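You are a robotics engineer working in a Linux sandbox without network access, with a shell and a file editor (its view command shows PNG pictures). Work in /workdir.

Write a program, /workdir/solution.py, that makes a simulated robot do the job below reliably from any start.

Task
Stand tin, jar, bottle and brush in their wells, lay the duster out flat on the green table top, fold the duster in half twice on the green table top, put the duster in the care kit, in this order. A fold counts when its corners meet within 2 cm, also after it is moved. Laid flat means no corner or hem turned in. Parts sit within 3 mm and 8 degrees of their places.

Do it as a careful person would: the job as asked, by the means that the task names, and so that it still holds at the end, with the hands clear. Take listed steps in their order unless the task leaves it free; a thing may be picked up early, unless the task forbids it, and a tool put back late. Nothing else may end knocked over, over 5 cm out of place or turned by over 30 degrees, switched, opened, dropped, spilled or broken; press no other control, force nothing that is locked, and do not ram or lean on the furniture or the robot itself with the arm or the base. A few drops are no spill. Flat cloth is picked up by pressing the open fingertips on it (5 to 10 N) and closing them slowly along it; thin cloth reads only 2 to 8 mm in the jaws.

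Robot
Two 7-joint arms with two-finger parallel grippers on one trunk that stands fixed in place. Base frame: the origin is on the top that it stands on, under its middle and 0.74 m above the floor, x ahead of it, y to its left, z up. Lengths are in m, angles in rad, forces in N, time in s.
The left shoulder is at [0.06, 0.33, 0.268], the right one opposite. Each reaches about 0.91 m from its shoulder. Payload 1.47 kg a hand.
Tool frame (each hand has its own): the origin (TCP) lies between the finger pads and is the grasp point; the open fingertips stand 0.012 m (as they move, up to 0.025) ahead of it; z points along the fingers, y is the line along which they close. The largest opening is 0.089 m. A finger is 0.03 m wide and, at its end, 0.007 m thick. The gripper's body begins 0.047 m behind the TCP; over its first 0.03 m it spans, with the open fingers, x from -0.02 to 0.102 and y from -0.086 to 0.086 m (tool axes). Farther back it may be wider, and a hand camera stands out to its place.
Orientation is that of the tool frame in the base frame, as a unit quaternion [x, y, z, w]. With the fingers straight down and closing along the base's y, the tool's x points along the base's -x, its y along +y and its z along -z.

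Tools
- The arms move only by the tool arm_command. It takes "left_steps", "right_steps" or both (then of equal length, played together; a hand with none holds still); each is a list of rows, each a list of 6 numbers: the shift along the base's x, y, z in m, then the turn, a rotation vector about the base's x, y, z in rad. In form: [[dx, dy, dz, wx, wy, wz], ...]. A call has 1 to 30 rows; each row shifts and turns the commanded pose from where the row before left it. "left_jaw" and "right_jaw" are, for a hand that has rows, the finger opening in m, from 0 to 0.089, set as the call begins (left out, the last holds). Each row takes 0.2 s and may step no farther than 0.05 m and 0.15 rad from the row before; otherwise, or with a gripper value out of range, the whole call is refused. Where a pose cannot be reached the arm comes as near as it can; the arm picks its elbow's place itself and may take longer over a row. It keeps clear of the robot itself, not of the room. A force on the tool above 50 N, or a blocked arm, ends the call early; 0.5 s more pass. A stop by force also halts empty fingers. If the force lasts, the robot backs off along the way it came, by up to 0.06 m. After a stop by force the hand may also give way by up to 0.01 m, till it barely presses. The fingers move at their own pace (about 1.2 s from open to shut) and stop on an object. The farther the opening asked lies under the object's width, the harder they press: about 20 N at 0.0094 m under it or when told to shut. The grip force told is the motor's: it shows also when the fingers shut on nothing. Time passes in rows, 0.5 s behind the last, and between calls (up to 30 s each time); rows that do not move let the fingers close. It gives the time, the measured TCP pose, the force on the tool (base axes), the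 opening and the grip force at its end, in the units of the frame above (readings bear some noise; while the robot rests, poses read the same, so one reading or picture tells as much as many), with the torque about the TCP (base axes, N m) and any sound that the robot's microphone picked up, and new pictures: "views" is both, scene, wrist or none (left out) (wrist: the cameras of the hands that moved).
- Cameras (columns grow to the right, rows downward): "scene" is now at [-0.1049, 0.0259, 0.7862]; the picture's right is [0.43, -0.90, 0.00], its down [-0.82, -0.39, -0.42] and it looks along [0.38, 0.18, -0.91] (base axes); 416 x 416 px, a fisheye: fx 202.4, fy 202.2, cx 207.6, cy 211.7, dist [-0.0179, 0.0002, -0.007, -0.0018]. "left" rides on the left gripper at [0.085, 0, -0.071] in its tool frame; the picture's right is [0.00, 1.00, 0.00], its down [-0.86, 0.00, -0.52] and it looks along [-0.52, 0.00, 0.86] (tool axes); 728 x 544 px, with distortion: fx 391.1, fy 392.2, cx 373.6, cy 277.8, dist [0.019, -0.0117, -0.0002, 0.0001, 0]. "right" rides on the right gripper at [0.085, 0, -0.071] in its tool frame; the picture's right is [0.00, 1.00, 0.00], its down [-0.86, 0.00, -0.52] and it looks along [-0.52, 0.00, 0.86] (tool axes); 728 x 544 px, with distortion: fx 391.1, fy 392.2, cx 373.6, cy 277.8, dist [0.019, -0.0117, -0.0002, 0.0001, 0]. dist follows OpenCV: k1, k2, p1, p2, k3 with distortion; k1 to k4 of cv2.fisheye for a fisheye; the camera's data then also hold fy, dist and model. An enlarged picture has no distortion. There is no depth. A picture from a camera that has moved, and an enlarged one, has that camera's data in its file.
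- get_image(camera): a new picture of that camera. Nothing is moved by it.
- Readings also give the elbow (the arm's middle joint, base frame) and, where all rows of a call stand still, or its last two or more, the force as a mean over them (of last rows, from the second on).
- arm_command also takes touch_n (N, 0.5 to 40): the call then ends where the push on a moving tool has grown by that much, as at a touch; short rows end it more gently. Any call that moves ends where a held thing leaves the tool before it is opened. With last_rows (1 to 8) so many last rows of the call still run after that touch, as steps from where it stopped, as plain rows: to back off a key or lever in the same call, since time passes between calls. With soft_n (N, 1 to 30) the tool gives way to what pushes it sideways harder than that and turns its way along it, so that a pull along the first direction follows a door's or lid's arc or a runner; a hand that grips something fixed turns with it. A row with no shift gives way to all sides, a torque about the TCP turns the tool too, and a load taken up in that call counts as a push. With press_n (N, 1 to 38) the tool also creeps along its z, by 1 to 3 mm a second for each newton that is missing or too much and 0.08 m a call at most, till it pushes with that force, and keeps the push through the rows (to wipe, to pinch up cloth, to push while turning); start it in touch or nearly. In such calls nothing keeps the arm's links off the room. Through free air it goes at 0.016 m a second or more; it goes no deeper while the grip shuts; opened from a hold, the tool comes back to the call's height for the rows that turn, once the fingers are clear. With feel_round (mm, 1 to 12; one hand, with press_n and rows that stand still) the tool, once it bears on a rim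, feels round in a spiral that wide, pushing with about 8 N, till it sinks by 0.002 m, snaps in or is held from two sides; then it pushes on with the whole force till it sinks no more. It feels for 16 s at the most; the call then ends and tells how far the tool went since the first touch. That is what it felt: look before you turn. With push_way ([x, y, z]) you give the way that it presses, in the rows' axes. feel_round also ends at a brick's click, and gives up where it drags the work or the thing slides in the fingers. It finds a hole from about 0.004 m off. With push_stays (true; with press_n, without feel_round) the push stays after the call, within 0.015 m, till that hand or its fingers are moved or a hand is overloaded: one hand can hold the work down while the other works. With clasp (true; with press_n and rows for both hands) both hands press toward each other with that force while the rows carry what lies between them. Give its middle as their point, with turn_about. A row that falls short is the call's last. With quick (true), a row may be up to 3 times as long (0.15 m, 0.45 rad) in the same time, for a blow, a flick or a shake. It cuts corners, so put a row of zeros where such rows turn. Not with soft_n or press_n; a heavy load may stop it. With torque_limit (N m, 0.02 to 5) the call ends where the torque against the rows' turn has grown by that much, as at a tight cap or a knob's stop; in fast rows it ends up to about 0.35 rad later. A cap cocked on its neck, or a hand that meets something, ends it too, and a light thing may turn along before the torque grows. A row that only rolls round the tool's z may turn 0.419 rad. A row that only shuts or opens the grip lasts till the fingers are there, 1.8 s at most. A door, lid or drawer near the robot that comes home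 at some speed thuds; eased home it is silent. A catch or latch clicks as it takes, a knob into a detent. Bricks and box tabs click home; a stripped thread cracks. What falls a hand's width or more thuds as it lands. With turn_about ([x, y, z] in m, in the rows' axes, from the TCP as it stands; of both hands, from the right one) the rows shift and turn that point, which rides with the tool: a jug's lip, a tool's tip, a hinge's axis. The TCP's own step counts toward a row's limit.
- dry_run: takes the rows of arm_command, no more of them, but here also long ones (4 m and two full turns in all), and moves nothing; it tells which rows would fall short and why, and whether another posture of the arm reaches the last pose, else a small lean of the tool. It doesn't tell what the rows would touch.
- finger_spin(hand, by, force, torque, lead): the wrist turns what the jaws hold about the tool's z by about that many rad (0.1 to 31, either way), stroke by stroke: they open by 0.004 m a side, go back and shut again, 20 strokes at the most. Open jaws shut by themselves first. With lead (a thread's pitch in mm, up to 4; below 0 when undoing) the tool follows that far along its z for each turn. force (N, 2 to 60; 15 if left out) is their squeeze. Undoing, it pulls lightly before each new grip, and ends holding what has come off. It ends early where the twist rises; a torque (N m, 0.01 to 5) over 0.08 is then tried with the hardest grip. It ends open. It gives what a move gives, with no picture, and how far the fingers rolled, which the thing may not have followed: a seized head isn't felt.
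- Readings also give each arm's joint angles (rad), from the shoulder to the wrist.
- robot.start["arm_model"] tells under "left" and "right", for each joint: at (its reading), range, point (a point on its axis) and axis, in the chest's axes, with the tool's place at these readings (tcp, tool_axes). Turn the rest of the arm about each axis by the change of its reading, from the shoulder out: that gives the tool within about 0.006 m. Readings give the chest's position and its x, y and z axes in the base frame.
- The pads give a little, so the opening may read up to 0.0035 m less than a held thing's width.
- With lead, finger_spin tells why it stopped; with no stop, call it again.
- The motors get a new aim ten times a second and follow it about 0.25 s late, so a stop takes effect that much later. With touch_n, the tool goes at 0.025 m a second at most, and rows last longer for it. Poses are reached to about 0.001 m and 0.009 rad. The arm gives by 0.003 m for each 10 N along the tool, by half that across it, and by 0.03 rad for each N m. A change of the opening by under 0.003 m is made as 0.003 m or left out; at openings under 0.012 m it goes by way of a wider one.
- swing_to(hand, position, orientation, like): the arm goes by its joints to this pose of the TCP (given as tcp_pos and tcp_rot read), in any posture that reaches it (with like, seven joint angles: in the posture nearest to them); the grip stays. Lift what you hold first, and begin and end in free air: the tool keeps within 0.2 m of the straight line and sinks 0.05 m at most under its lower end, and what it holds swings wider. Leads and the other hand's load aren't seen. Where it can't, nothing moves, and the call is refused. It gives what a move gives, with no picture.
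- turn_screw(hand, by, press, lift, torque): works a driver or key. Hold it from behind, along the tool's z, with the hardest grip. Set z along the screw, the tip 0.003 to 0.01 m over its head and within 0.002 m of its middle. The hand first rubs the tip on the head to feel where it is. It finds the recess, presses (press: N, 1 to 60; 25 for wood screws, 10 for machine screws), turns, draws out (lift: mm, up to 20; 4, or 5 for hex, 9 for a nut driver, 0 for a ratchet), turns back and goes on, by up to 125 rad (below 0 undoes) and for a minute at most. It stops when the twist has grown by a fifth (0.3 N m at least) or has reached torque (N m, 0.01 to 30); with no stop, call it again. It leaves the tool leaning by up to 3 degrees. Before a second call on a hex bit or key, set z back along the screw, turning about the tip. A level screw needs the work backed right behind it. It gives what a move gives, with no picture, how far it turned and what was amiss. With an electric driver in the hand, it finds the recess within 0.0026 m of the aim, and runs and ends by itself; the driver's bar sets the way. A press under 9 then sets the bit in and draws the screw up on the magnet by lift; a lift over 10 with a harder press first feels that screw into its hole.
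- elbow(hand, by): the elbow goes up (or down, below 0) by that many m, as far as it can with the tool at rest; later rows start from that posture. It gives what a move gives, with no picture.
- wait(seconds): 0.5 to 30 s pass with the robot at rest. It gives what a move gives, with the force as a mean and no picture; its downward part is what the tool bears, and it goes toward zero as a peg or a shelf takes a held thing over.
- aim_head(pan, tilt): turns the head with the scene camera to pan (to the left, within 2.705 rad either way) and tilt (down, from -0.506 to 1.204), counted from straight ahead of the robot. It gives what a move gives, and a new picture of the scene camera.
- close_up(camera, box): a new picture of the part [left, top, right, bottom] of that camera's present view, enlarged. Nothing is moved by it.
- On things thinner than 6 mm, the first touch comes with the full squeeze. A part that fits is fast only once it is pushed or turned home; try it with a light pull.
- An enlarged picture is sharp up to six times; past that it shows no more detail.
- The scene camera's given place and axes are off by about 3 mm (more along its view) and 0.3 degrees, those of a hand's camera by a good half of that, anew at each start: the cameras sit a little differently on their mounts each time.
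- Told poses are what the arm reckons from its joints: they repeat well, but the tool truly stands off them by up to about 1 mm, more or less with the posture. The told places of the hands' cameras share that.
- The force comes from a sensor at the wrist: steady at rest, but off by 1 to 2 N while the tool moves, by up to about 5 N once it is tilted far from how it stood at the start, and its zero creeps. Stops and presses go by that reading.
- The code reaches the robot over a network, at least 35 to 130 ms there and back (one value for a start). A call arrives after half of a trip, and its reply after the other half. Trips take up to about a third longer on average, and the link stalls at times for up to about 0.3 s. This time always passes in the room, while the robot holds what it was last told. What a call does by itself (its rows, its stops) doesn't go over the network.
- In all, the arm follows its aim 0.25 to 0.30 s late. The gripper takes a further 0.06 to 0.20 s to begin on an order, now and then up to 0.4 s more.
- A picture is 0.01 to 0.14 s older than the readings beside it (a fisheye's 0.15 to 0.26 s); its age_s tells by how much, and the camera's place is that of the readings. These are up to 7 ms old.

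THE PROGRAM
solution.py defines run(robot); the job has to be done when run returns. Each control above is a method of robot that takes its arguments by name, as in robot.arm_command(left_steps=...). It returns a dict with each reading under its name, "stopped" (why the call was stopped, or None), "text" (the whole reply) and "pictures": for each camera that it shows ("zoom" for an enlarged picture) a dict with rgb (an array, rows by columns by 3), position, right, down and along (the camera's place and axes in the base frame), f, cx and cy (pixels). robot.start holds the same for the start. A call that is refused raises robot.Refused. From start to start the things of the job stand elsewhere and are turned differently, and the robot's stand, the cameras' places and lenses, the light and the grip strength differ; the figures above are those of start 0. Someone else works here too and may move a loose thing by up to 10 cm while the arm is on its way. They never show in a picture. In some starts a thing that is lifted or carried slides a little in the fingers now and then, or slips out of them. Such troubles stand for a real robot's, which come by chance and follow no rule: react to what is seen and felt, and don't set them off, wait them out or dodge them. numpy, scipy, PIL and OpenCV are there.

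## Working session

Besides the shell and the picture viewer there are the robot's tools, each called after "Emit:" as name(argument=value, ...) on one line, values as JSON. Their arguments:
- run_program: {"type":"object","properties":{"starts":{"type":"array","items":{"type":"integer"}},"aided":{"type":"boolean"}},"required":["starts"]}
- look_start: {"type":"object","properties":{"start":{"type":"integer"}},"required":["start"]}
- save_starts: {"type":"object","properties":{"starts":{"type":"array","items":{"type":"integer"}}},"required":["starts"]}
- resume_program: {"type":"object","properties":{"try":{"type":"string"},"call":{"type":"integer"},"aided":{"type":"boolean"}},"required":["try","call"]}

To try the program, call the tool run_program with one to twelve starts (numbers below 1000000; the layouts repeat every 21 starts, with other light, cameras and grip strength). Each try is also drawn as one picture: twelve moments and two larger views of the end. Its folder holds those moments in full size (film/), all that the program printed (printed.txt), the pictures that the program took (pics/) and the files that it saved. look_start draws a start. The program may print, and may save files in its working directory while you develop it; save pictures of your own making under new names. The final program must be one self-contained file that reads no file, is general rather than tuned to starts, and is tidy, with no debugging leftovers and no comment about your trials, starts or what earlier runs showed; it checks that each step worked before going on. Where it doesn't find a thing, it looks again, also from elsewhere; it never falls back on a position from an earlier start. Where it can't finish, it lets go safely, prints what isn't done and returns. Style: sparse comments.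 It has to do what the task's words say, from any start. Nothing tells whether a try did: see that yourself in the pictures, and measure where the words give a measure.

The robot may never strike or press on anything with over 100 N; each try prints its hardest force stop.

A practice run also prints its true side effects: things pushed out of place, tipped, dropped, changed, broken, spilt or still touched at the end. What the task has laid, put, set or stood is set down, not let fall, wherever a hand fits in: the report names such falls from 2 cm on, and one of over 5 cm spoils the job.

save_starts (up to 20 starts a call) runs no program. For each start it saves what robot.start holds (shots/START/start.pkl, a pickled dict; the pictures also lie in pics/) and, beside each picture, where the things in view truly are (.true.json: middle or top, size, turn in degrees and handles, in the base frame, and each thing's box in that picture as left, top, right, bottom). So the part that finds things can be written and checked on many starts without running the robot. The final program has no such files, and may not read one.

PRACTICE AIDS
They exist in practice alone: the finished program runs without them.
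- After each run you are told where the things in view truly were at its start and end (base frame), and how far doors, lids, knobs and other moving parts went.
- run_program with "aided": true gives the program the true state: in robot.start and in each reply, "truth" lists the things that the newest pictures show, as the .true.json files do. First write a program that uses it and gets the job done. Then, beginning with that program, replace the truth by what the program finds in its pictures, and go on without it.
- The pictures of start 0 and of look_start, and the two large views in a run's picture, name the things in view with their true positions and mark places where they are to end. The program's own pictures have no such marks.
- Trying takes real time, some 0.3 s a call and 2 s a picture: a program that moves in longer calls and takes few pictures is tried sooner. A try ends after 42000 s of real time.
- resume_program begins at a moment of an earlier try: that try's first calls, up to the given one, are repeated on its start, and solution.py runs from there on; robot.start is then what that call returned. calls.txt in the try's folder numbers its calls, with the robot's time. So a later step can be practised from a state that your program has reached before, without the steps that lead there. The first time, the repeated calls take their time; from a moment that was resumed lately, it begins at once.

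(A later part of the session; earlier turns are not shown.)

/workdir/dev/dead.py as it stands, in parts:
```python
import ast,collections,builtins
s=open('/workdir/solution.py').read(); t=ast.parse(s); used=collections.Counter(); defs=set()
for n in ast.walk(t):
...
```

View /tmp/m.png

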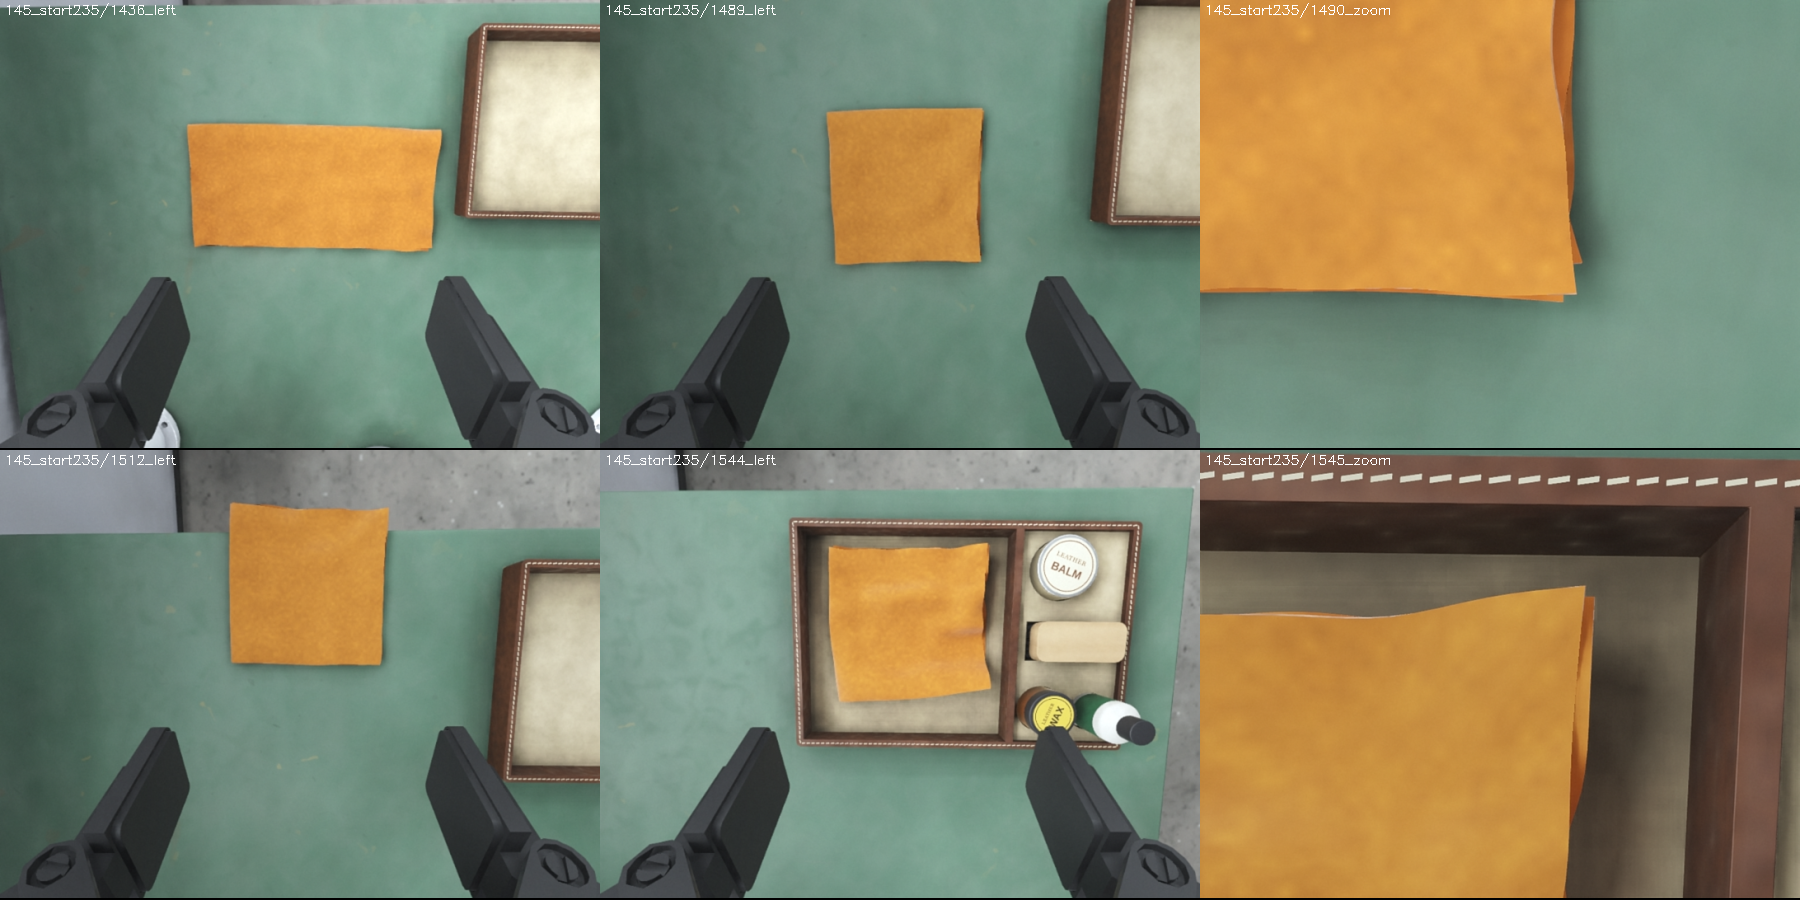

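View /tmp/m2.png

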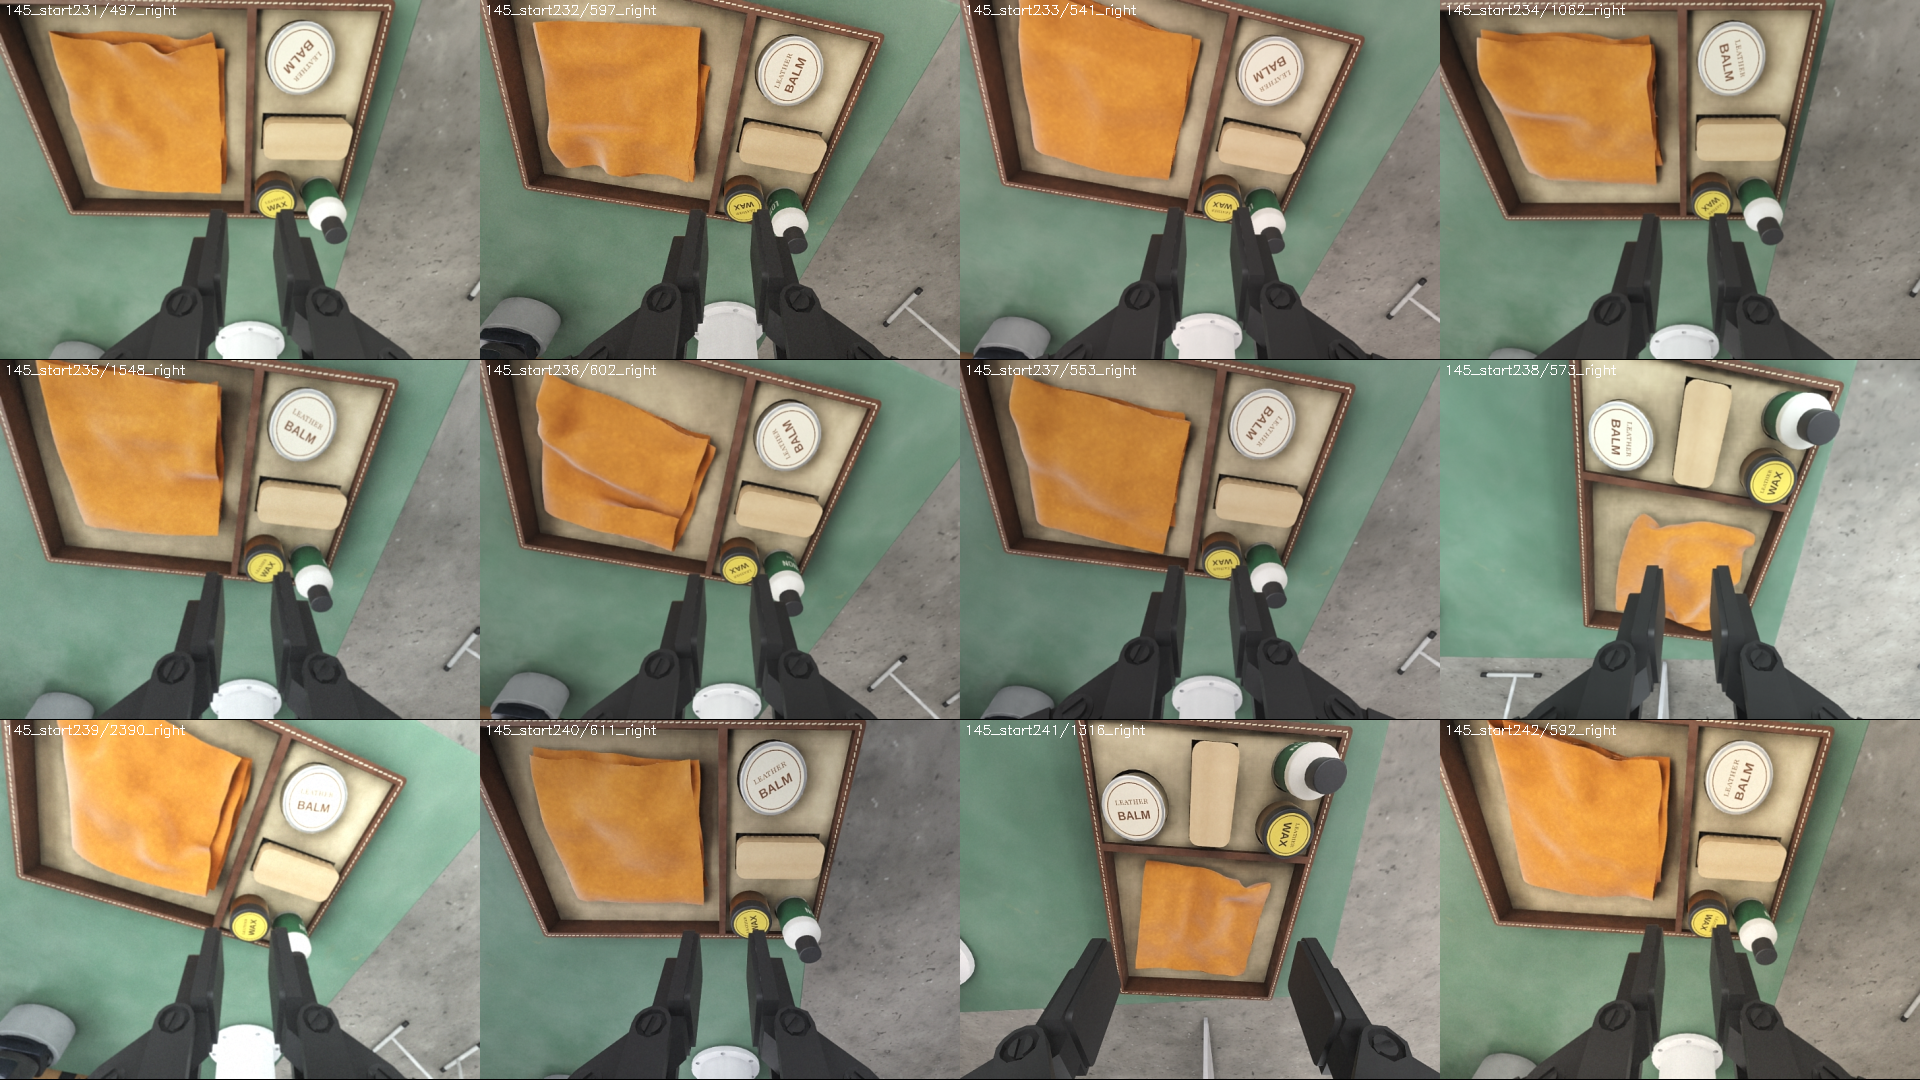

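```bash
cd /workdir && grep -l "def pat\b\|def pat(\|def press_down\|def tamp\|def pat_" runs/*/solution.py | sed 's/runs\///;s/\/solution.py//' | tr '\n' ' '; echo; ls runs | sed 's/_.*//' | sort -u | tail -30 | tr '\n' ' '; ls; ls dev | tr '\n' ' '; cat src/70_hands.py
```

```text
116 117 118 119 120 121 122 123 124 125 126 127 128 129 130 131 132 133 134 135 136 137 138 139 140 141 142 143 144 145 dev
pics
runs
shots
solution.py
src
start0
viz
__pycache__ back.py be.py be2.py be3.py body.py build.py bundle.py c1.py c2.py c3.py colours.py cshow.py ct.py ct2.py ctx.sh dead.py drift.py edgecol.py eg.py exp.py f1.py f2.py fake.py feas.py find1.py fit1.py fl1.py fl2.py fl3.py fl4.py fl5.py fl6.py fl7.py flatfit.py fold.py full.py geo.py harness.py inc.py j1.py judge.py k10.py k11.py k12.py k4.py k5.py k6.py k7.py k8.py k9.py kin.py kitmeas.py l.sh lay.py lib.py lshow.py mirror.py mont.py nf.py nf2.py notes.sh old old_flatten.txt old_fold.txt old_hands.txt old_sling.txt oshow.py ov.py pb.py pin.py pk.py pm.py se.py se2.py seat1.py sm.py smoke.py stats.py stats_body.py stg.py sub.py sum.py sw.py t1.py td.py tip.py tp1.py tr.sh u1.py u2.py w_body.py watch.py wp.py ws.py y1.py y2.py y3.py zc.py zd.py ze.py zm.py zs.py zz.py # ---------------------------------------------------------------- handling cloth

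TWISTS = np.pi * np.array([0, -0.25, 0.25, 0.5, 0.75])


def tip_pose(point, R, opening=0.0):
    """The tool pose with the fingertips over a point and their lowest corner at its height."""
    return point + 0.015 * abs(R[2, 0]) * UP - tip_length(opening) * R[:, 2], R


class Errand:
    """One hand's poses for a move on the cloth: over it, just above it, and on with shut fingers.
    The entry is the way that the open fingers take from just above it."""

    def __init__(self, rig, hand, poses, jaw, paired=False, entry=None):
        aside = [0, -0.12 * (paired and hand == "right"), 0]
        self.rig, self.hand, self.jaw = rig, hand, jaw
        self.poses = [(at(poses[0][0] + aside, 0.17), poses[0][1])] + poses
        self.entry = self.poses[:2] + (entry or poses[1:2])

    def suits(self, q):
        """Whether the arm can play the errand from this posture."""
        rig, hand = self.rig, self.hand
        postures = rig.trace(hand, q, line(*self.entry), self.jaw, NOBODY) and rig.trace(hand, q, line(*self.poses), 0.01, NOBODY)
        if not postures or hand == "right":
            return bool(postures)
        # Near the upright, or with the forearm folded onto the shoulder, the left arm swings its elbow out to the wall.
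        _, shoulder, twist, elbow = np.array(postures).T[:4]
        shoulder = np.abs(shoulder) + 5 * rig.leeway
        bend = np.minimum(2.84 + 0.4 * np.clip(shoulder - 0.3, 0, 0.3) + 5 * rig.leeway, 2.755 + 0.7 * np.maximum(1.45 - twist, 0))
        return bool((shoulder > 0.25).all() and (elbow < bend).all())

    def postures(self):
        found = self.rig.postures(self.hand, *self.poses[0], self.jaw, NOBODY)
        return list(itertools.islice(filter(self.suits, found), 3))


def stops_of(errands):
    return [dict(zip((errand.hand for errand in errands), poses)) for poses in zip(*(errand.poses for errand in errands))]


def agree(rig, errands, postures):
    stops, jaw = stops_of(errands), max(errand.jaw for errand in errands)
    return all(rig.trace_both(together(*part), postures, opening, strict=True)
               for part, opening in ((stops[:3], jaw), (stops, 0.01)))


def rehearse(rig, errands):
    """Postures from which the hands can play their errands together, or None."""
    if not all(errand.postures for errand in errands):
        return None
    if len(errands) == 1:
        rig.park(other(errands[0].hand))
    choices = itertools.product(*([(errand.hand, q) for q in errand.postures] for errand in errands))
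    return next((choice for choice in map(dict, choices) if agree(rig, errands, choice)), None)


def get_ready(rig, errands):
    """Bring the empty hands over the cloth, in postures that suit their errands."""
    postures = rehearse(rig, errands)
    if postures is None:
        return False
    if len(errands) == 2:
        rig.park("right")
    for errand, leeway in zip(errands, (0.0, 0.004)):
        def suits(q):
            return errand.suits(q) and rig.eased(leeway, agree, rig, errands, postures | {errand.hand: q})

        if not rig.travel(errand.hand, *errand.poses[0], errand.jaw, suits):
            return False
        postures[errand.hand] = rig.joints(errand.hand)
    play(rig, stops_of(errands)[1], jaws={errand.hand: errand.jaw for errand in errands})
    return True


def make_room(rig, paths):
    """Whether the arms can follow these paths, if need be with an elbow raised or lowered."""
    if rig.trace_both(paths, give=0.01):
        return True
    for change, hand in itertools.product((0.12, -0.12, 0.25, -0.25), paths):
        arm, q = rig.arms[hand], rig.joints(hand)
        moved = arm.converge(q, *arm.fk(q)[:2], arm.swivel(q) + change, 20) if abs(arm.swivel(q)) > 0.25 else None
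        if moved is not None and rig.room(hand, moved, rig.opening(hand)) > -0.005 and rig.trace_both(paths, {hand: moved}, give=0.005):
            rig.set_elbow(hand, moved)
            break
    return rig.trace_both(paths, give=0.01) is not None


def play(rig, *stops, step=0.04, jaws=None, **options):
    paths = together({hand: rig.aims[hand] for hand in stops[0]}, *stops, step=step)
    if not make_room(rig, paths):
        raise Retry("the arms cannot make that move")
    reply = rig.glide(paths, jaws, **options)
    if not reply["stopped"] and any(norm(rig.pose(hand)[0] - path[-1][0]) > 0.02 for hand, path in paths.items()):
        raise Retry("an arm fell short")
    return reply


def nearest(rig, stops):
    return np.argmin([sum(norm(p - rig.aims[hand][0]) for hand, (p, _) in stop.items()) for stop in stops])


def convey(rig, *stops, step=0.03):
    """Play these stops; where one hand loses the cloth, the other takes it on."""
    for _ in range(3):
        if not play(rig, *stops, step=step)["stopped"]:
            return
        if not any(holding(rig, hand) for hand in stops[0]):
            break
        stops = stops[min(nearest(rig, stops) + 1, len(stops) - 1):]
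    raise Retry("the duster slipped from the fingers")


def press(rig, hands, force, **options):
    """Lower the fingers from just above the cloth till they press on it."""
    for _ in range(8):
        before = [rig.pose(hand)[0][2] for hand in hands]
        rig.call("arm_command", **{hand + "_steps": [STILL] * 5 for hand in hands}, press_n=force, push_way=[0, 0, -1], **options)
        if all(z - rig.pose(hand)[0][2] < 0.001 for hand, z in zip(hands, before)):
            return


def descend(rig, stop):
    paths = together({hand: rig.aims[hand] for hand in stop}, stop, step=0.01)
    rig.glide(paths, touch_n=6)
    if max(tips(rig, hand)[2] for hand in stop) > 0.024:
        raise Retry("the fingers do not get down to the duster")


def weak_gaps(rig, hands):
    """For the hands that squeeze weakly, the opening to shut from once more."""
    return {hand: max(0.005, rig.opening(hand) + 0.0035) for hand in hands if rig.state[hand + "_finger_force"] < 12}


def squeeze(rig, gaps, rows=1, **options):
    """Shut by way of these openings: only a last close from a narrow gap brings the full squeeze."""
    for _ in range(3):
        if gaps:
            rig.set_jaws(gaps, rows, **options)
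            rig.set_jaws({hand: 0.0 for hand in gaps}, max(rows - 1, 1), **options)
            gaps = weak_gaps(rig, gaps)


def pinch(rig, hands, force):
    """Gather cloth between the pressing fingers."""
    press(rig, hands, force)
    squeeze(rig, {hand: 0.005 for hand in hands}, 5, press_n=force, push_way=[0, 0, -1])


def take_up(rig, errands, force, tries=3):
    """Go down and pinch; fingers that come up empty try again from a wider gap."""
    for attempt in range(tries):
        stop, jaws = stops_of(errands)[2], {errand.hand: min(errand.jaw + 0.012 * attempt, 0.089) for errand in errands}
        if attempt:
            rig.glide({hand: [(p + 0.008 * UP, R)] for hand, (p, R) in stop.items()})
            rig.set_jaws(jaws)
        descend(rig, stop)
        pinch(rig, list(stop), force + 1.5 * attempt)
        jammed = [hand for hand in stop if rig.opening(hand) > 0.006]
        if jammed:
            rig.glide({hand: [(rig.aims[hand][0] + z * UP, rig.aims[hand][1]) for z in (0.006, 0.012, 0.012, 0.004)] for hand in jammed})
            weak = [hand for hand in jammed if holding(rig, hand) and rig.state[hand + "_finger_force"] < 12]
            if weak:
                pinch(rig, weak, 3)
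        errands = [errand for errand in errands if not holding(rig, errand.hand)]
        if not errands:
            return
    raise Retry("the duster is not between the fingers")


def unpinch(rig, ways, width, force, pull=None):
    """Undo a pinch: press, and part the fingers while each hand follows its way by half of that. A pull takes up slack."""
    press(rig, list(ways), force)
    for jaw in np.linspace(0, width, 1 + round(width / 0.012))[1:]:
        rows = {hand + "_steps": [STILL, [*(jaw - rig.opening(hand)) / 2 * way, 0, 0, 0, 0], STILL] for hand, way in ways.items()}
        rig.call("arm_command", **rows, **{hand + "_jaw": float(jaw) for hand in ways}, press_n=force, push_way=[0, 0, -1])
    if pull is not None:
        rows = {hand + "_steps": [[*(pull + 0.008 * way) / 5, 0, 0, 0, 0]] * 5 for hand, way in ways.items()}
        rig.call("arm_command", **rows, press_n=4, push_way=[0, 0, -1])
    rig.glide({hand: line(rig.aims[hand], (rig.aims[hand][0] + 0.085 * UP, rig.aims[hand][1]), least=6) for hand in ways})


def sliding(rig, hand, legs, twist, paired):
    """The errand in which a hand's open fingers follow these legs, with the wrist turned by twist."""
    jaw, poses = 0.05 if paired else 0.08, []
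    for leg in legs:
        places = [at(placed([0, SIGN[hand] * stop[3] if paired else 0], stop), stop[2] + twist) for stop in leg]
        heights = [(places[0], 0.06)] + [(place, 0.016) for place in places] + [(places[-1], 0.065)]
        poses += [level(rig, hand, at(place, z), place[2], jaw) for place, z in heights]
    return Errand(rig, hand, poses, jaw, paired)


def slide(rig, *legs, quarters=(0, 2, 1, 3)):
    """Press open fingers on the cloth and push it over the table, anew for each leg. False if the hands cannot.
    A leg is a list of (x, y, yaw) for one hand; for two, each stop also tells how far to either side of it they are."""
    if len(legs[0][0]) == 3:
        choices = ([sliding(rig, hand, legs, quarter * np.pi / 2, False)] for hand in HANDS for quarter in quarters)
    else:
        choices = itertools.product(*([sliding(rig, hand, legs, SIGN[hand] * twist, True) for twist in TWISTS] for hand in HANDS))
    errands = next((errands for errands in choices if get_ready(rig, errands)), None)
    if errands is None:
        return False
    stops = stops_of(errands)[2:]
    for leg in legs:
        (first, *way), lift, stops = stops[:len(leg)], stops[len(leg):len(leg) + 2], stops[len(leg) + 2:]
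        descend(rig, first)
        press(rig, list(first), 5)
        start = {hand: rig.aims[hand] for hand in first}
        way = [{hand: (p + (start[hand][0] - first[hand][0]) * UP, R) for hand, (p, R) in stop.items()} for stop in way]
        paths = together(start, *way, step=0.012, turn=0.07, least=3)
        if not rig.eased(0.006, make_room, rig, paths):
            raise Retry("the arms have no room to slide the duster")
        rig.glide(paths, press_n=5, push_way=[0, 0, -1])
        rig.glide(together({hand: rig.aims[hand] for hand in first}, *lift, least=4))
    return True


def tilt_for(rig, hand, point):
    """How far the fingers should lean away from the shoulder, for the arm to reach this point and leave the other room."""
    tilt = np.interp(rig.arms[hand].reach(point) + 0.3 * max(point[2] - 0.12, 0), [0.17, 0.36, 0.58, 0.85], [-0.65, 0, 0, 0.6])
    return max(tilt, np.interp(point[1] - point[0], [-0.26, -0.19], [0, 0.24])) if hand == "right" and point[1] > 0 else tilt


def pitch_for(rig, hand, point, yaw):
    """As much of that lean as keeps both fingertips at one height."""
    along = np.cos(yaw - rig.arms[hand].bearing(point))
    return np.clip(tilt_for(rig, hand, point) * along / (0.85 * along ** 2 + 0.15), -0.55, 0.55)


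def level(rig, hand, point, yaw, opening=0.0):
    return tip_pose(point, down(yaw, pitch_for(rig, hand, point, yaw)), opening)


def leaning(rig, hand, point, yaw):
    axis = -perp(heading(rig.arms[hand].bearing(point)))
    return tip_pose(point, turned(at(tilt_for(rig, hand, point) * axis, 0.0)) @ down(yaw))


def tips(rig, hand):
    p, R = rig.aims[hand]
    return p + tip_length(0.0) * R[:, 2]


def tighten(rig, safe, most):
    """Draw the hands apart to a span that the cloth surely has, then on till it pulls; gives the span."""
    way = unit(at(tips(rig, "left") - tips(rig, "right"), 0.0))

    def span():
        return norm(tips(rig, "left") - tips(rig, "right"))

    def pull_at(goal):
        stop = {hand: (rig.aims[hand][0] + sign * (goal - span()) / 2 * way, rig.aims[hand][1]) for hand, sign in zip(HANDS, (1, -1))}
        play(rig, stop)
        return (rig.force("right") - rig.force("left")) @ way / 2

    if safe < most - 0.01:
        slack = pull_at(safe - 0.01)
        for goal in np.arange(safe, most, 0.007):
            if pull_at(goal) > slack + 0.9:
                return goal - 0.008
    return most


def holding(rig, hand, least=0.0004):
    return least < rig.opening(hand) < 0.02


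def firm(rig, hand):
    """Whether the fingers squeeze a whole ridge."""
    return 0.0012 < rig.opening(hand) < 0.006 and rig.state[hand + "_finger_force"] > 12


def release(rig):
    """Lower what the fingers may hold, open them and lift them clear."""
    def go(hand, by):
        path = line(rig.aims[hand], (rig.aims[hand][0] + by, rig.aims[hand][1]), step=0.02)
        while path and not rig.trace(hand, rig.joints(hand), path, 0.01):
            path.pop()
        with contextlib.suppress(Retry):
            if path:
                rig.glide({hand: path})

    shut = [hand for hand in HANDS if rig.opening(hand) < 0.025]
    for hand in (hand for hand in shut if holding(rig, hand)):
        go(hand, np.minimum([rig.table[1] - 0.1, 1, 1] - tips(rig, hand), 0) * (tips(rig, hand)[2] > 0.06))
    for hand in shut:
        height, slant = tips(rig, hand)[2], abs(rig.aims[hand][1][2, 1])
        if height > 0.06 and holding(rig, hand) or slant > 0.1 and height < 0.03:
            go(hand, (0.04 - height) * UP)
    if shut:
        rig.set_jaws({hand: 0.04 for hand in shut})
    for hand in HANDS:
        if tips(rig, hand)[2] < 0.09:
            go(hand, (0.1 - tips(rig, hand)[2]) * UP)
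        with contextlib.suppress(Retry):
            rig.get_clear(hand)
```

```bash
cd /workdir && cat src/80_flatten.py
```

```text
# ---------------------------------------------------------------- laying the duster flat

SPAN, HANG = 0.214, 0.25
# How far from the far edge a draw toward the robot may end; the first leaves nothing hanging over it.
INWARD = (0.265, 0.2, 0.17)
# By the robot's clock, when the duster is no longer laid anew.
PATIENCE = 4800


def lane(rig, least=0.12):
    """The middle of the free strip of table beside the kit."""
    edge = placed(KIT_HALF * np.array([[1, 1], [1, -1], [-1, 1], [-1, -1]]), rig.kit)[:, 1].max()
    return max(edge + SIDE / 2 + 0.025, least)


class Grip:
    """A pinch in the midst of the cloth; the ridge that it raises runs along out."""

    force, low, clear, jaw = 9, 0.016, 0.36, 0.06

    def __init__(self, point, yaw):
        self.point, self.yaw, self.out = point, yaw, heading(yaw)

    def approach(self, rig, hand):
        return [level(rig, hand, at(self.point, z), self.yaw, opening)
                for z, opening in ((0.06, self.jaw), (self.low, self.jaw), (0.035, 0.0))]


class Hold(Grip):
    """A pinch across a corner. Its ridge keeps the tip from drooping, so that it does not land tucked under."""

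    force, low, clear, jaw = 8, 0.008, 0.2, 0.046

    def __init__(self, corner, flip):
        depth = np.interp(np.degrees(corner.angle), [50, 90, 140], [0.048, 0.041, 0.03])
        super().__init__(corner.point + depth * corner.inward, angle_of(-corner.inward) + flip * np.pi)
        self.out = -corner.inward


def holds_at(corner):
    return [Hold(corner, flip) for flip in (0, 1)]


class Lay:
    """The way of two hands that hang the cloth from a corner each and draw it onto the table, the same face up.
    Toward the robot it is drawn in over the table's far edge, which turns out what is tucked under."""

    def __init__(self, rig, corners, margin=0.0):
        across = corners["left"].point - corners["right"].point
        self.rig, self.width = rig, norm(across)
        self.centre, self.turn = corners["right"].point + across / 2, wrap(np.pi / 2 - angle_of(across))
        self.way = np.sign(sum(corner.inward for corner in corners.values()) @ perp(across))
        self.hang, self.end = HANG if self.way > 0 else rig.table[1] - 0.06, rig.table[1] - margin
        self.left_over = (INWARD[0] - margin) * (self.way < 0)

    def out(self, hand):
        return unit([self.way, SIGN[hand]])

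    def pose(self, hand, hold, share, centre, z, span):
        change = self.turn + wrap(angle_of(self.out(hand)) - angle_of(hold.out) - self.turn)
        point = centre + SIGN[hand] * span / 2 * heading(np.pi / 2 - (1 - share) * self.turn)
        return (leaning if z > 0.05 else level)(self.rig, hand, at(point, z), hold.yaw + share * change)

    def lift(self, hand, hold):
        hang, span = np.array([self.hang, lane(self.rig)]), np.clip(self.width - 0.095, 0.1, 0.2)
        return [self.pose(hand, hold, share, self.centre + (hang - self.centre) * share ** 2, z, span)
                for share, z in ((0.1, 0.17), (0.55, 0.27), (1, 0.3))]

    def draw(self, hand, hold, span, wipe):
        edge = self.rig.table[1]
        path = ((edge + 0.015, 0.29), (edge + 0.015, 0.14), (edge - 0.1, 0.045)) if wipe else ((self.hang, 0.26),)
        return [self.pose(hand, hold, 1, np.array([x, lane(self.rig)]), z, span)
                for x, z in path + ((self.end + 0.012 * self.way, 0.03), (self.end, 0.008))]

    def errand(self, hand, hold):
        poses = hold.approach(self.rig, hand) + self.lift(hand, hold) + self.draw(hand, hold, SPAN, self.way < 0)
        aside = at(0.024 * self.out(hand) + [0.02 * self.way, 0], 0.0)
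        poses += [(poses[-1][0] + aside + z * UP, poses[-1][1]) for z in (0.0, 0.08)]
        return Errand(self.rig, hand, poses, hold.jaw, True)


def lays(rig, pair, margins):
    """The ways to lay the cloth from this pair of corners, the best first."""
    choices = [(Lay(rig, corners), corners) for corners in (dict(zip(HANDS, pair[::order])) for order in (1, -1))]
    for rough, corners in sorted(choices, key=lambda choice: abs(choice[0].turn) + 0.6 * choice[0].way):
        for lay in (Lay(rig, corners, margin) for margin in margins.get(rough.way, ()) if abs(rough.turn) < 2.3):
            options = [[(hold, lay.errand(hand, hold)) for hold in holds_at(corners[hand])] for hand in HANDS]
            for (left, first), (right, second) in itertools.product(*options):
                yield lay, dict(zip(HANDS, (left, right))), [first, second]


def spread(rig, pair, margins):
    """Hang the cloth from two corners and draw it onto the table. Gives where they lie then, or None if the hands cannot get at them."""
    for lay, holds, errands in lays(rig, pair, margins):
        if get_ready(rig, errands):
            break
    else:
        return None
    take_up(rig, errands, Hold.force)
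    convey(rig, *stops_of(errands)[3:7])
    span = tighten(rig, norm(holds["left"].point - holds["right"].point) - 0.025, SPAN)
    wipe = lay.way < 0 and all(holding(rig, hand) for hand in HANDS) and any(firm(rig, hand) for hand in HANDS)
    convey(rig, *(dict(zip(HANDS, poses)) for poses in zip(*(lay.draw(hand, holds[hand], span, wipe) for hand in HANDS))))
    unpinch(rig, {hand: lay.out(hand) for hand in HANDS}, Hold.jaw + 0.002, 6, np.array([-0.02, 0.0]) if lay.way < 0 else np.zeros(2))
    held, spot = [tips(rig, hand)[:2] for hand in HANDS], np.array([lay.end + 0.08, lane(rig), 0.0])
    shift = np.array([-lay.left_over, 0.0]) * bool(lay.left_over and slide(rig, [spot, spot - [lay.left_over, 0, 0]]))
    rig.cloth = np.array([[lay.end - 0.11 * lay.way, lane(rig)]]) + shift
    return [point + shift for point in held]


def draw_out(rig, holds, ways):
    """Hang the cloth from one of these holds and draw it onto the table. False if no hand can get at any."""
    far, near = rig.table[1] - 0.1, rig.table[1] - 0.33
    for way, hand, hold in itertools.product(ways, HANDS[::-1], holds):
        start, end = (near - 0.03, far) if way > 0 else (far, near)
        yaw = hold.yaw + wrap(angle_of([way, 0]) - angle_of(hold.out))
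        poses = hold.approach(rig, hand) + [leaning(rig, hand, at(hold.point, hold.clear), hold.yaw)]
        poses += [leaning(rig, hand, np.array([start, lane(rig), z]), yaw) for z in (0.42, 0.35)]
        poses += [level(rig, hand, np.array([end + t * way, lane(rig), z]), yaw)
                  for t, z in ((0.012, 0.03), (0, 0.008), (0.03, 0.008), (0.03, 0.09))]
        errands = [Errand(rig, hand, poses, hold.jaw)]
        if get_ready(rig, errands):
            take_up(rig, errands, hold.force)
            convey(rig, *stops_of(errands)[3:-2])
            unpinch(rig, {hand: np.array([way, 0.0])}, hold.jaw, 6)
            rig.cloth = np.array([[(far + near) / 2, lane(rig)]])
            return True
    return False


def fetch(rig, outline):
    """Take the cloth wherever the fingers fit, and draw it onto the free part of the table."""
    points = outline.points[outline.depth[outline.mask] > 0.015]
    points = points[points[:, 0] < rig.table[1] - 0.05]
    picks = points[rig.chance.permutation(len(points))[:24]]
    return any(draw_out(rig, [Grip(point, rig.kit[2] + k * np.pi / 2) for k in range(4)], (1, -1)) for point in picks)


def promise(outline, a, b, held):
    """Roughly the log odds that two corners of the outline are neighbouring corners of the cloth:
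    one stands far out, they face each other and little of the rim lies between them."""
    span, between = b.point - a.point, abs(wrap(2 * np.pi * (b.index - a.index) / len(outline.rim)))
    again = all(was_held(corner, held) for corner in (a, b)) and outline.share < (0.9 if (a.point + span / 2)[0] < outline.centre[0] else 0.6)
    return (25 * max(norm(corner.point - outline.centre) for corner in (a, b)) + 0.4 * np.log(a.quality * b.quality) - again
            + 2 * min(a.inward @ unit(span), -b.inward @ unit(span)) - 1.7 * between - 80 * max(norm(span) - SIDE - 0.002, 0))


def was_held(corner, held):
    return any(norm(corner.point - point) < 0.07 for point in held)


def best_pairs(rig, outline, held):
    pairs = [(a, b) for a, b in itertools.combinations(outline.corners, 2) if 0.22 < norm(a.point - b.point) < SIDE + 0.04]
    return sorted(pairs, key=lambda pair: rig.chance.normal(0, 0.12) - promise(outline, *pair, held))[:5]


def home(rig):
    return np.array([rig.edge - 0.165, lane(rig) + 0.01])


def turning_place(rig):
    """Where the cloth can turn clear of the kit and the table's edge."""
    return np.array([max(rig.edge - 0.205, 0.378), lane(rig) + 0.04])


def turning_legs(rig, outline, start, goal):
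    """The legs in which two hands slide the cloth from an (x, y, yaw) to a point and no yaw, and how deep inside it they press."""
    middle, yaw, count = start[:2], start[2], 1 + int(abs(start[2]) > 1.9)
    ways, half = perp(heading((np.arange(count) + 0.5) * yaw / count).T), yaw / count / 2
    radii = [*np.linspace(0.09 / max(np.cos(half), abs(np.sin(half))), 0.09, 5), 0.085]
    depths = [outline.inside(middle + radius * np.vstack([ways, -ways])).min() for radius in radii]
    radius, depth = next((choice for choice in zip(radii, depths) if choice[1] > 0.035), (radii[-1], depths[-1]))
    legs = [[[*turning_place(rig), angle, radius] for angle in np.linspace(half, -half, 5) if abs(yaw) > 0.4] for _ in range(count)]
    legs[0].insert(0, [*middle, half, radius])
    legs[-1].append([*goal[:2], -half, radius])
    return legs, depth


def square_up(rig, outline, start, goal):
    """Slide the cloth from one (x, y, yaw) to another. Two hands keep an open cloth smooth where one may pleat it."""
    turning = [at(turning_place(rig), start[2] * share) for share in (1, 0.5, 0)] * bool(abs(start[2]) > 0.4)
    stops, (legs, depth) = [start, *turning, goal], turning_legs(rig, outline, start, goal)
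    if not (turning and depth > 0.015 and slide(rig, *legs) or slide(rig, stops)
            or turning and all(slide(rig, leg) for leg in (stops[:3], stops[2:]))):
        return False
    rig.cloth = goal[None, :2]
    return True


def bring_home(rig, outline, yaw, wipe):
    """Turn the side that faces yaw away from the robot. To wipe it, slide it out over the table's far edge and back,
    which turns out what is tucked under it."""
    (x, y), middle, legs = home(rig), outline.gaps()[0], []
    if abs(yaw) > 0.1 or norm(middle - home(rig)) > 0.012:
        legs = turning_legs(rig, outline, np.r_[middle, yaw], home(rig))[0]
    legs += [[[x + ahead, y, 0, 0.09] for ahead in leg] for leg in ((-0.02, 0.1), (0.04, -0.085))] * wipe
    if not (slide(rig, *legs) or slide(rig, *(np.array(leg)[:, :3] for leg in legs))):
        return False
    rig.cloth = home(rig)[None]
    return True


def bend_back(rig, outline):
    """A corner that stands up springs back when pressed: pinch it and bend it over the other way."""
    shortfalls = outline.shortfalls()
    corner = outline.frame()[shortfalls.argmax()]
    out = unit(corner - outline.centre)
    hinge = corner - max(shortfalls.max(), 0.0205) * out
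    way = ((0, 0.06, 0.044), (0, 0.007, 0.044), (-0.004, 0.02, 0), (-0.03, 0.05, 0), (-0.06, 0.052, 0), (-0.09, 0.035, 0),
           (-0.06, 0.052, 0), (-0.03, 0.05, 0), (0.002, 0.018, 0))
    for hand, yaw in itertools.product(HANDS, angle_of(out) + np.array([1, -1]) * np.pi / 2):
        R = down(yaw, pitch_for(rig, hand, at(hinge, 0.0), yaw))
        errands = [Errand(rig, hand, [tip_pose(at(hinge + t * out, z), R, opening) for t, z, opening in way], 0.044)]
        if get_ready(rig, errands):
            descend(rig, stops_of(errands)[2])
            for jaw in (0.005, 0.0):
                rig.set_jaws({hand: jaw})
            if holding(rig, hand):
                convey(rig, *stops_of(errands)[3:], step=0.02)
            rig.set_jaws({hand: 0.04})
            rig.shift(hand, 0.06 * UP, step=0.02)
            return True
    return False


def suspect_hem(outline, wiped):
    """The way that a hem faces under which cloth may be tucked, or None. A corner is wiped with the hem that ends there on the right."""
    def fresh(yaw, spread):
        return (np.abs(wrap(yaw - wiped)) > spread).all()

    _, yaws, gaps = outline.gaps()
    hems = [(gap, yaw) for gap, yaw in zip(gaps, yaws) if fresh(yaw, 0.7) and gap > max(0.0008, 0.5 * gaps.max())]
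    hems = hems if outline.widths().min() < 0.277 else []
    corners = [(shortfall, angle_of(point - outline.centre)) for shortfall, point in zip(outline.shortfalls(), outline.frame())]
    corners = [(shortfall, way) for shortfall, way in corners if shortfall > 0.0065 and fresh(way, 1.2)]
    if corners and not (hems and max(hems)[0] > 0.002):
        return yaws[np.abs(wrap(yaws - max(corners)[1] - np.pi / 4)).argmin()]
    return max(hems)[1] if hems else None


def best_front(outline):
    """The way that the side faces which is best folded over. A curled corner does least harm at the near left, where it ends lowest."""
    def cost(yaw):
        order = np.argsort([wrap(angle_of(point - outline.centre) - yaw) for point in outline.frame()])
        return np.maximum(outline.shortfalls()[order] - 0.004, 0) @ [0.5, 1, 1, 0.15] + 0.0005 * abs(yaw)

    return min(outline.gaps()[1], key=cost)


def tidy(rig, outline, patience):
    """Turn out the hems and corners of a cloth that lies nearly flat; gives its outline and whether it is flat now."""
    wiped, bends, turns = np.zeros(0), 0, 0
    while outline.share > 0.86 and np.abs(outline.size() - SIDE + 0.006).max() < 0.032:
        yaw, flat = suspect_hem(outline, wiped), outline.share > 0.955 and outline.widths().min() > 0.275 - 0.002 * patience
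        if yaw is not None:
            if not bring_home(rig, outline, yaw, True):
                break
            wiped = np.r_[wiped - yaw, 0.0]
        elif outline.shortfalls().max() > 0.0135:
            if bends > 1 or not bend_back(rig, outline):
                break
            bends += 1
        elif flat and not turns and abs(yaw := best_front(outline)) > 0.4 and bring_home(rig, outline, yaw, False):
            wiped, turns = wiped - yaw, 1
        else:
            return outline, flat
        outline = measure(rig, 0.46)
    return outline, False


def present(rig, outline, pair, margins, x, yaw):
    """Slide the cloth till these corners are at x, with the rest toward yaw. Gives them as they should lie then, or None if it is of no use."""
    points = np.array([corner.point for corner in pair])
    away = perp(unit(points[0] - points[1]))
    deep = outline.points[outline.depth[outline.mask] > min(0.06, outline.depth.max() - 0.005)]
    start = np.r_[deep[cdist(deep, [outline.centre]).argmin()], wrap(angle_of(away * (away @ (pair[0].inward + pair[1].inward))) - yaw)]
    goal, pair = at([x, home(rig)[1]] - local(points.mean(0), start), 0.0), copy.deepcopy(pair)
    for corner in pair:
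        corner.point, corner.inward = placed(local(corner.point, start), goal), heading(angle_of(corner.inward) - start[2])
    if outline.depth.max() < 0.04 or abs(start[2]) < 0.3 and norm(start[:2] - goal[:2]) < 0.03:
        return None
    if not any(rehearse(rig, errands) for *_, errands in lays(rig, pair, margins)):
        return None
    if not square_up(rig, outline, start, goal):
        raise Retry("no hand can slide the duster")
    return pair


def spread_best(rig, outline, held):
    """Spread the cloth from the best pair of corners that the hands can get at, where it lies or after a slide."""
    inward, either = {-1: INWARD}, {-1: INWARD, 1: [0.12 if outline.share < 0.6 else 0.085]}
    thorough = [(inward, None), (inward, (rig.edge - 0.3, 0.0)), (inward, (rig.edge - 0.25, 0.0))]
    quick = [(either, None), (either, (rig.edge - 0.07, np.pi))]
    for pair, (margins, station) in itertools.product(best_pairs(rig, outline, held), thorough + quick if outline.share > 0.5 else quick + thorough[1:]):
        if station is None and (laid := spread(rig, pair, margins)):
            return laid
        if station and (expected := present(rig, outline, pair, margins, *station)):
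            outline = overlook(rig)
            a, b = (min(outline.corners, key=lambda corner: norm(corner.point - wanted.point)) for wanted in expected)
            for choice in [(a, b)] * (a is not b) + best_pairs(rig, outline, []):
                if laid := spread(rig, choice, either):
                    return laid
            raise Retry("the hands cannot get at the duster's corners")
    return None


def lay_anew(rig, outline, held, one_handed):
    """Hang the cloth from its best corners and lay it down; gives the points where it was let go."""
    if box(KIT_HALF)(local(outline.points, rig.kit)).mean() > 0.3 and fetch(rig, outline):
        return []
    if not one_handed and (laid := spread_best(rig, outline, held)):
        return laid
    corners = sorted(outline.corners, key=lambda corner: corner.quality ** 2 * norm(corner.point - outline.centre)
                     * rig.chance.uniform(0.8, 1.0) * (0.2 if was_held(corner, held) else 1.0), reverse=True)
    if not any(draw_out(rig, holds_at(corner), (1, -1) if corner.inward[0] < 0 else (-1, 1)) for corner in corners):
        fetch(rig, outline)
    return [min((tips(rig, hand) for hand in HANDS), key=lambda tip: tip[2])[:2]]


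def flatten(rig, anew=False):
    """Gives the outline of the duster, laid flat; with anew it is laid afresh, however it lies."""
    best, stalls, held, near_misses = 0.0, 0, [], 0
    while rig.state["clock"] < PATIENCE:
        try:
            outline = overlook(rig)
            if not anew and outline.share > 0.86:
                outline, flat = tidy(rig, outline, min(near_misses, 4))
                if flat:
                    return outline
                near_misses, held = near_misses + (outline.share > 0.96), []
            best, stalls = (outline.share, 0) if outline.share > best + 0.05 else (best, stalls + 1)
            anew, held = False, lay_anew(rig, outline, held, outline.share < 0.27 or stalls > (3 if outline.share < 0.6 else 6))
            best *= len(held) == 2
        except Retry as trouble:
            print(trouble)
            release(rig)
    raise GiveUp("the duster is not laid flat")
```

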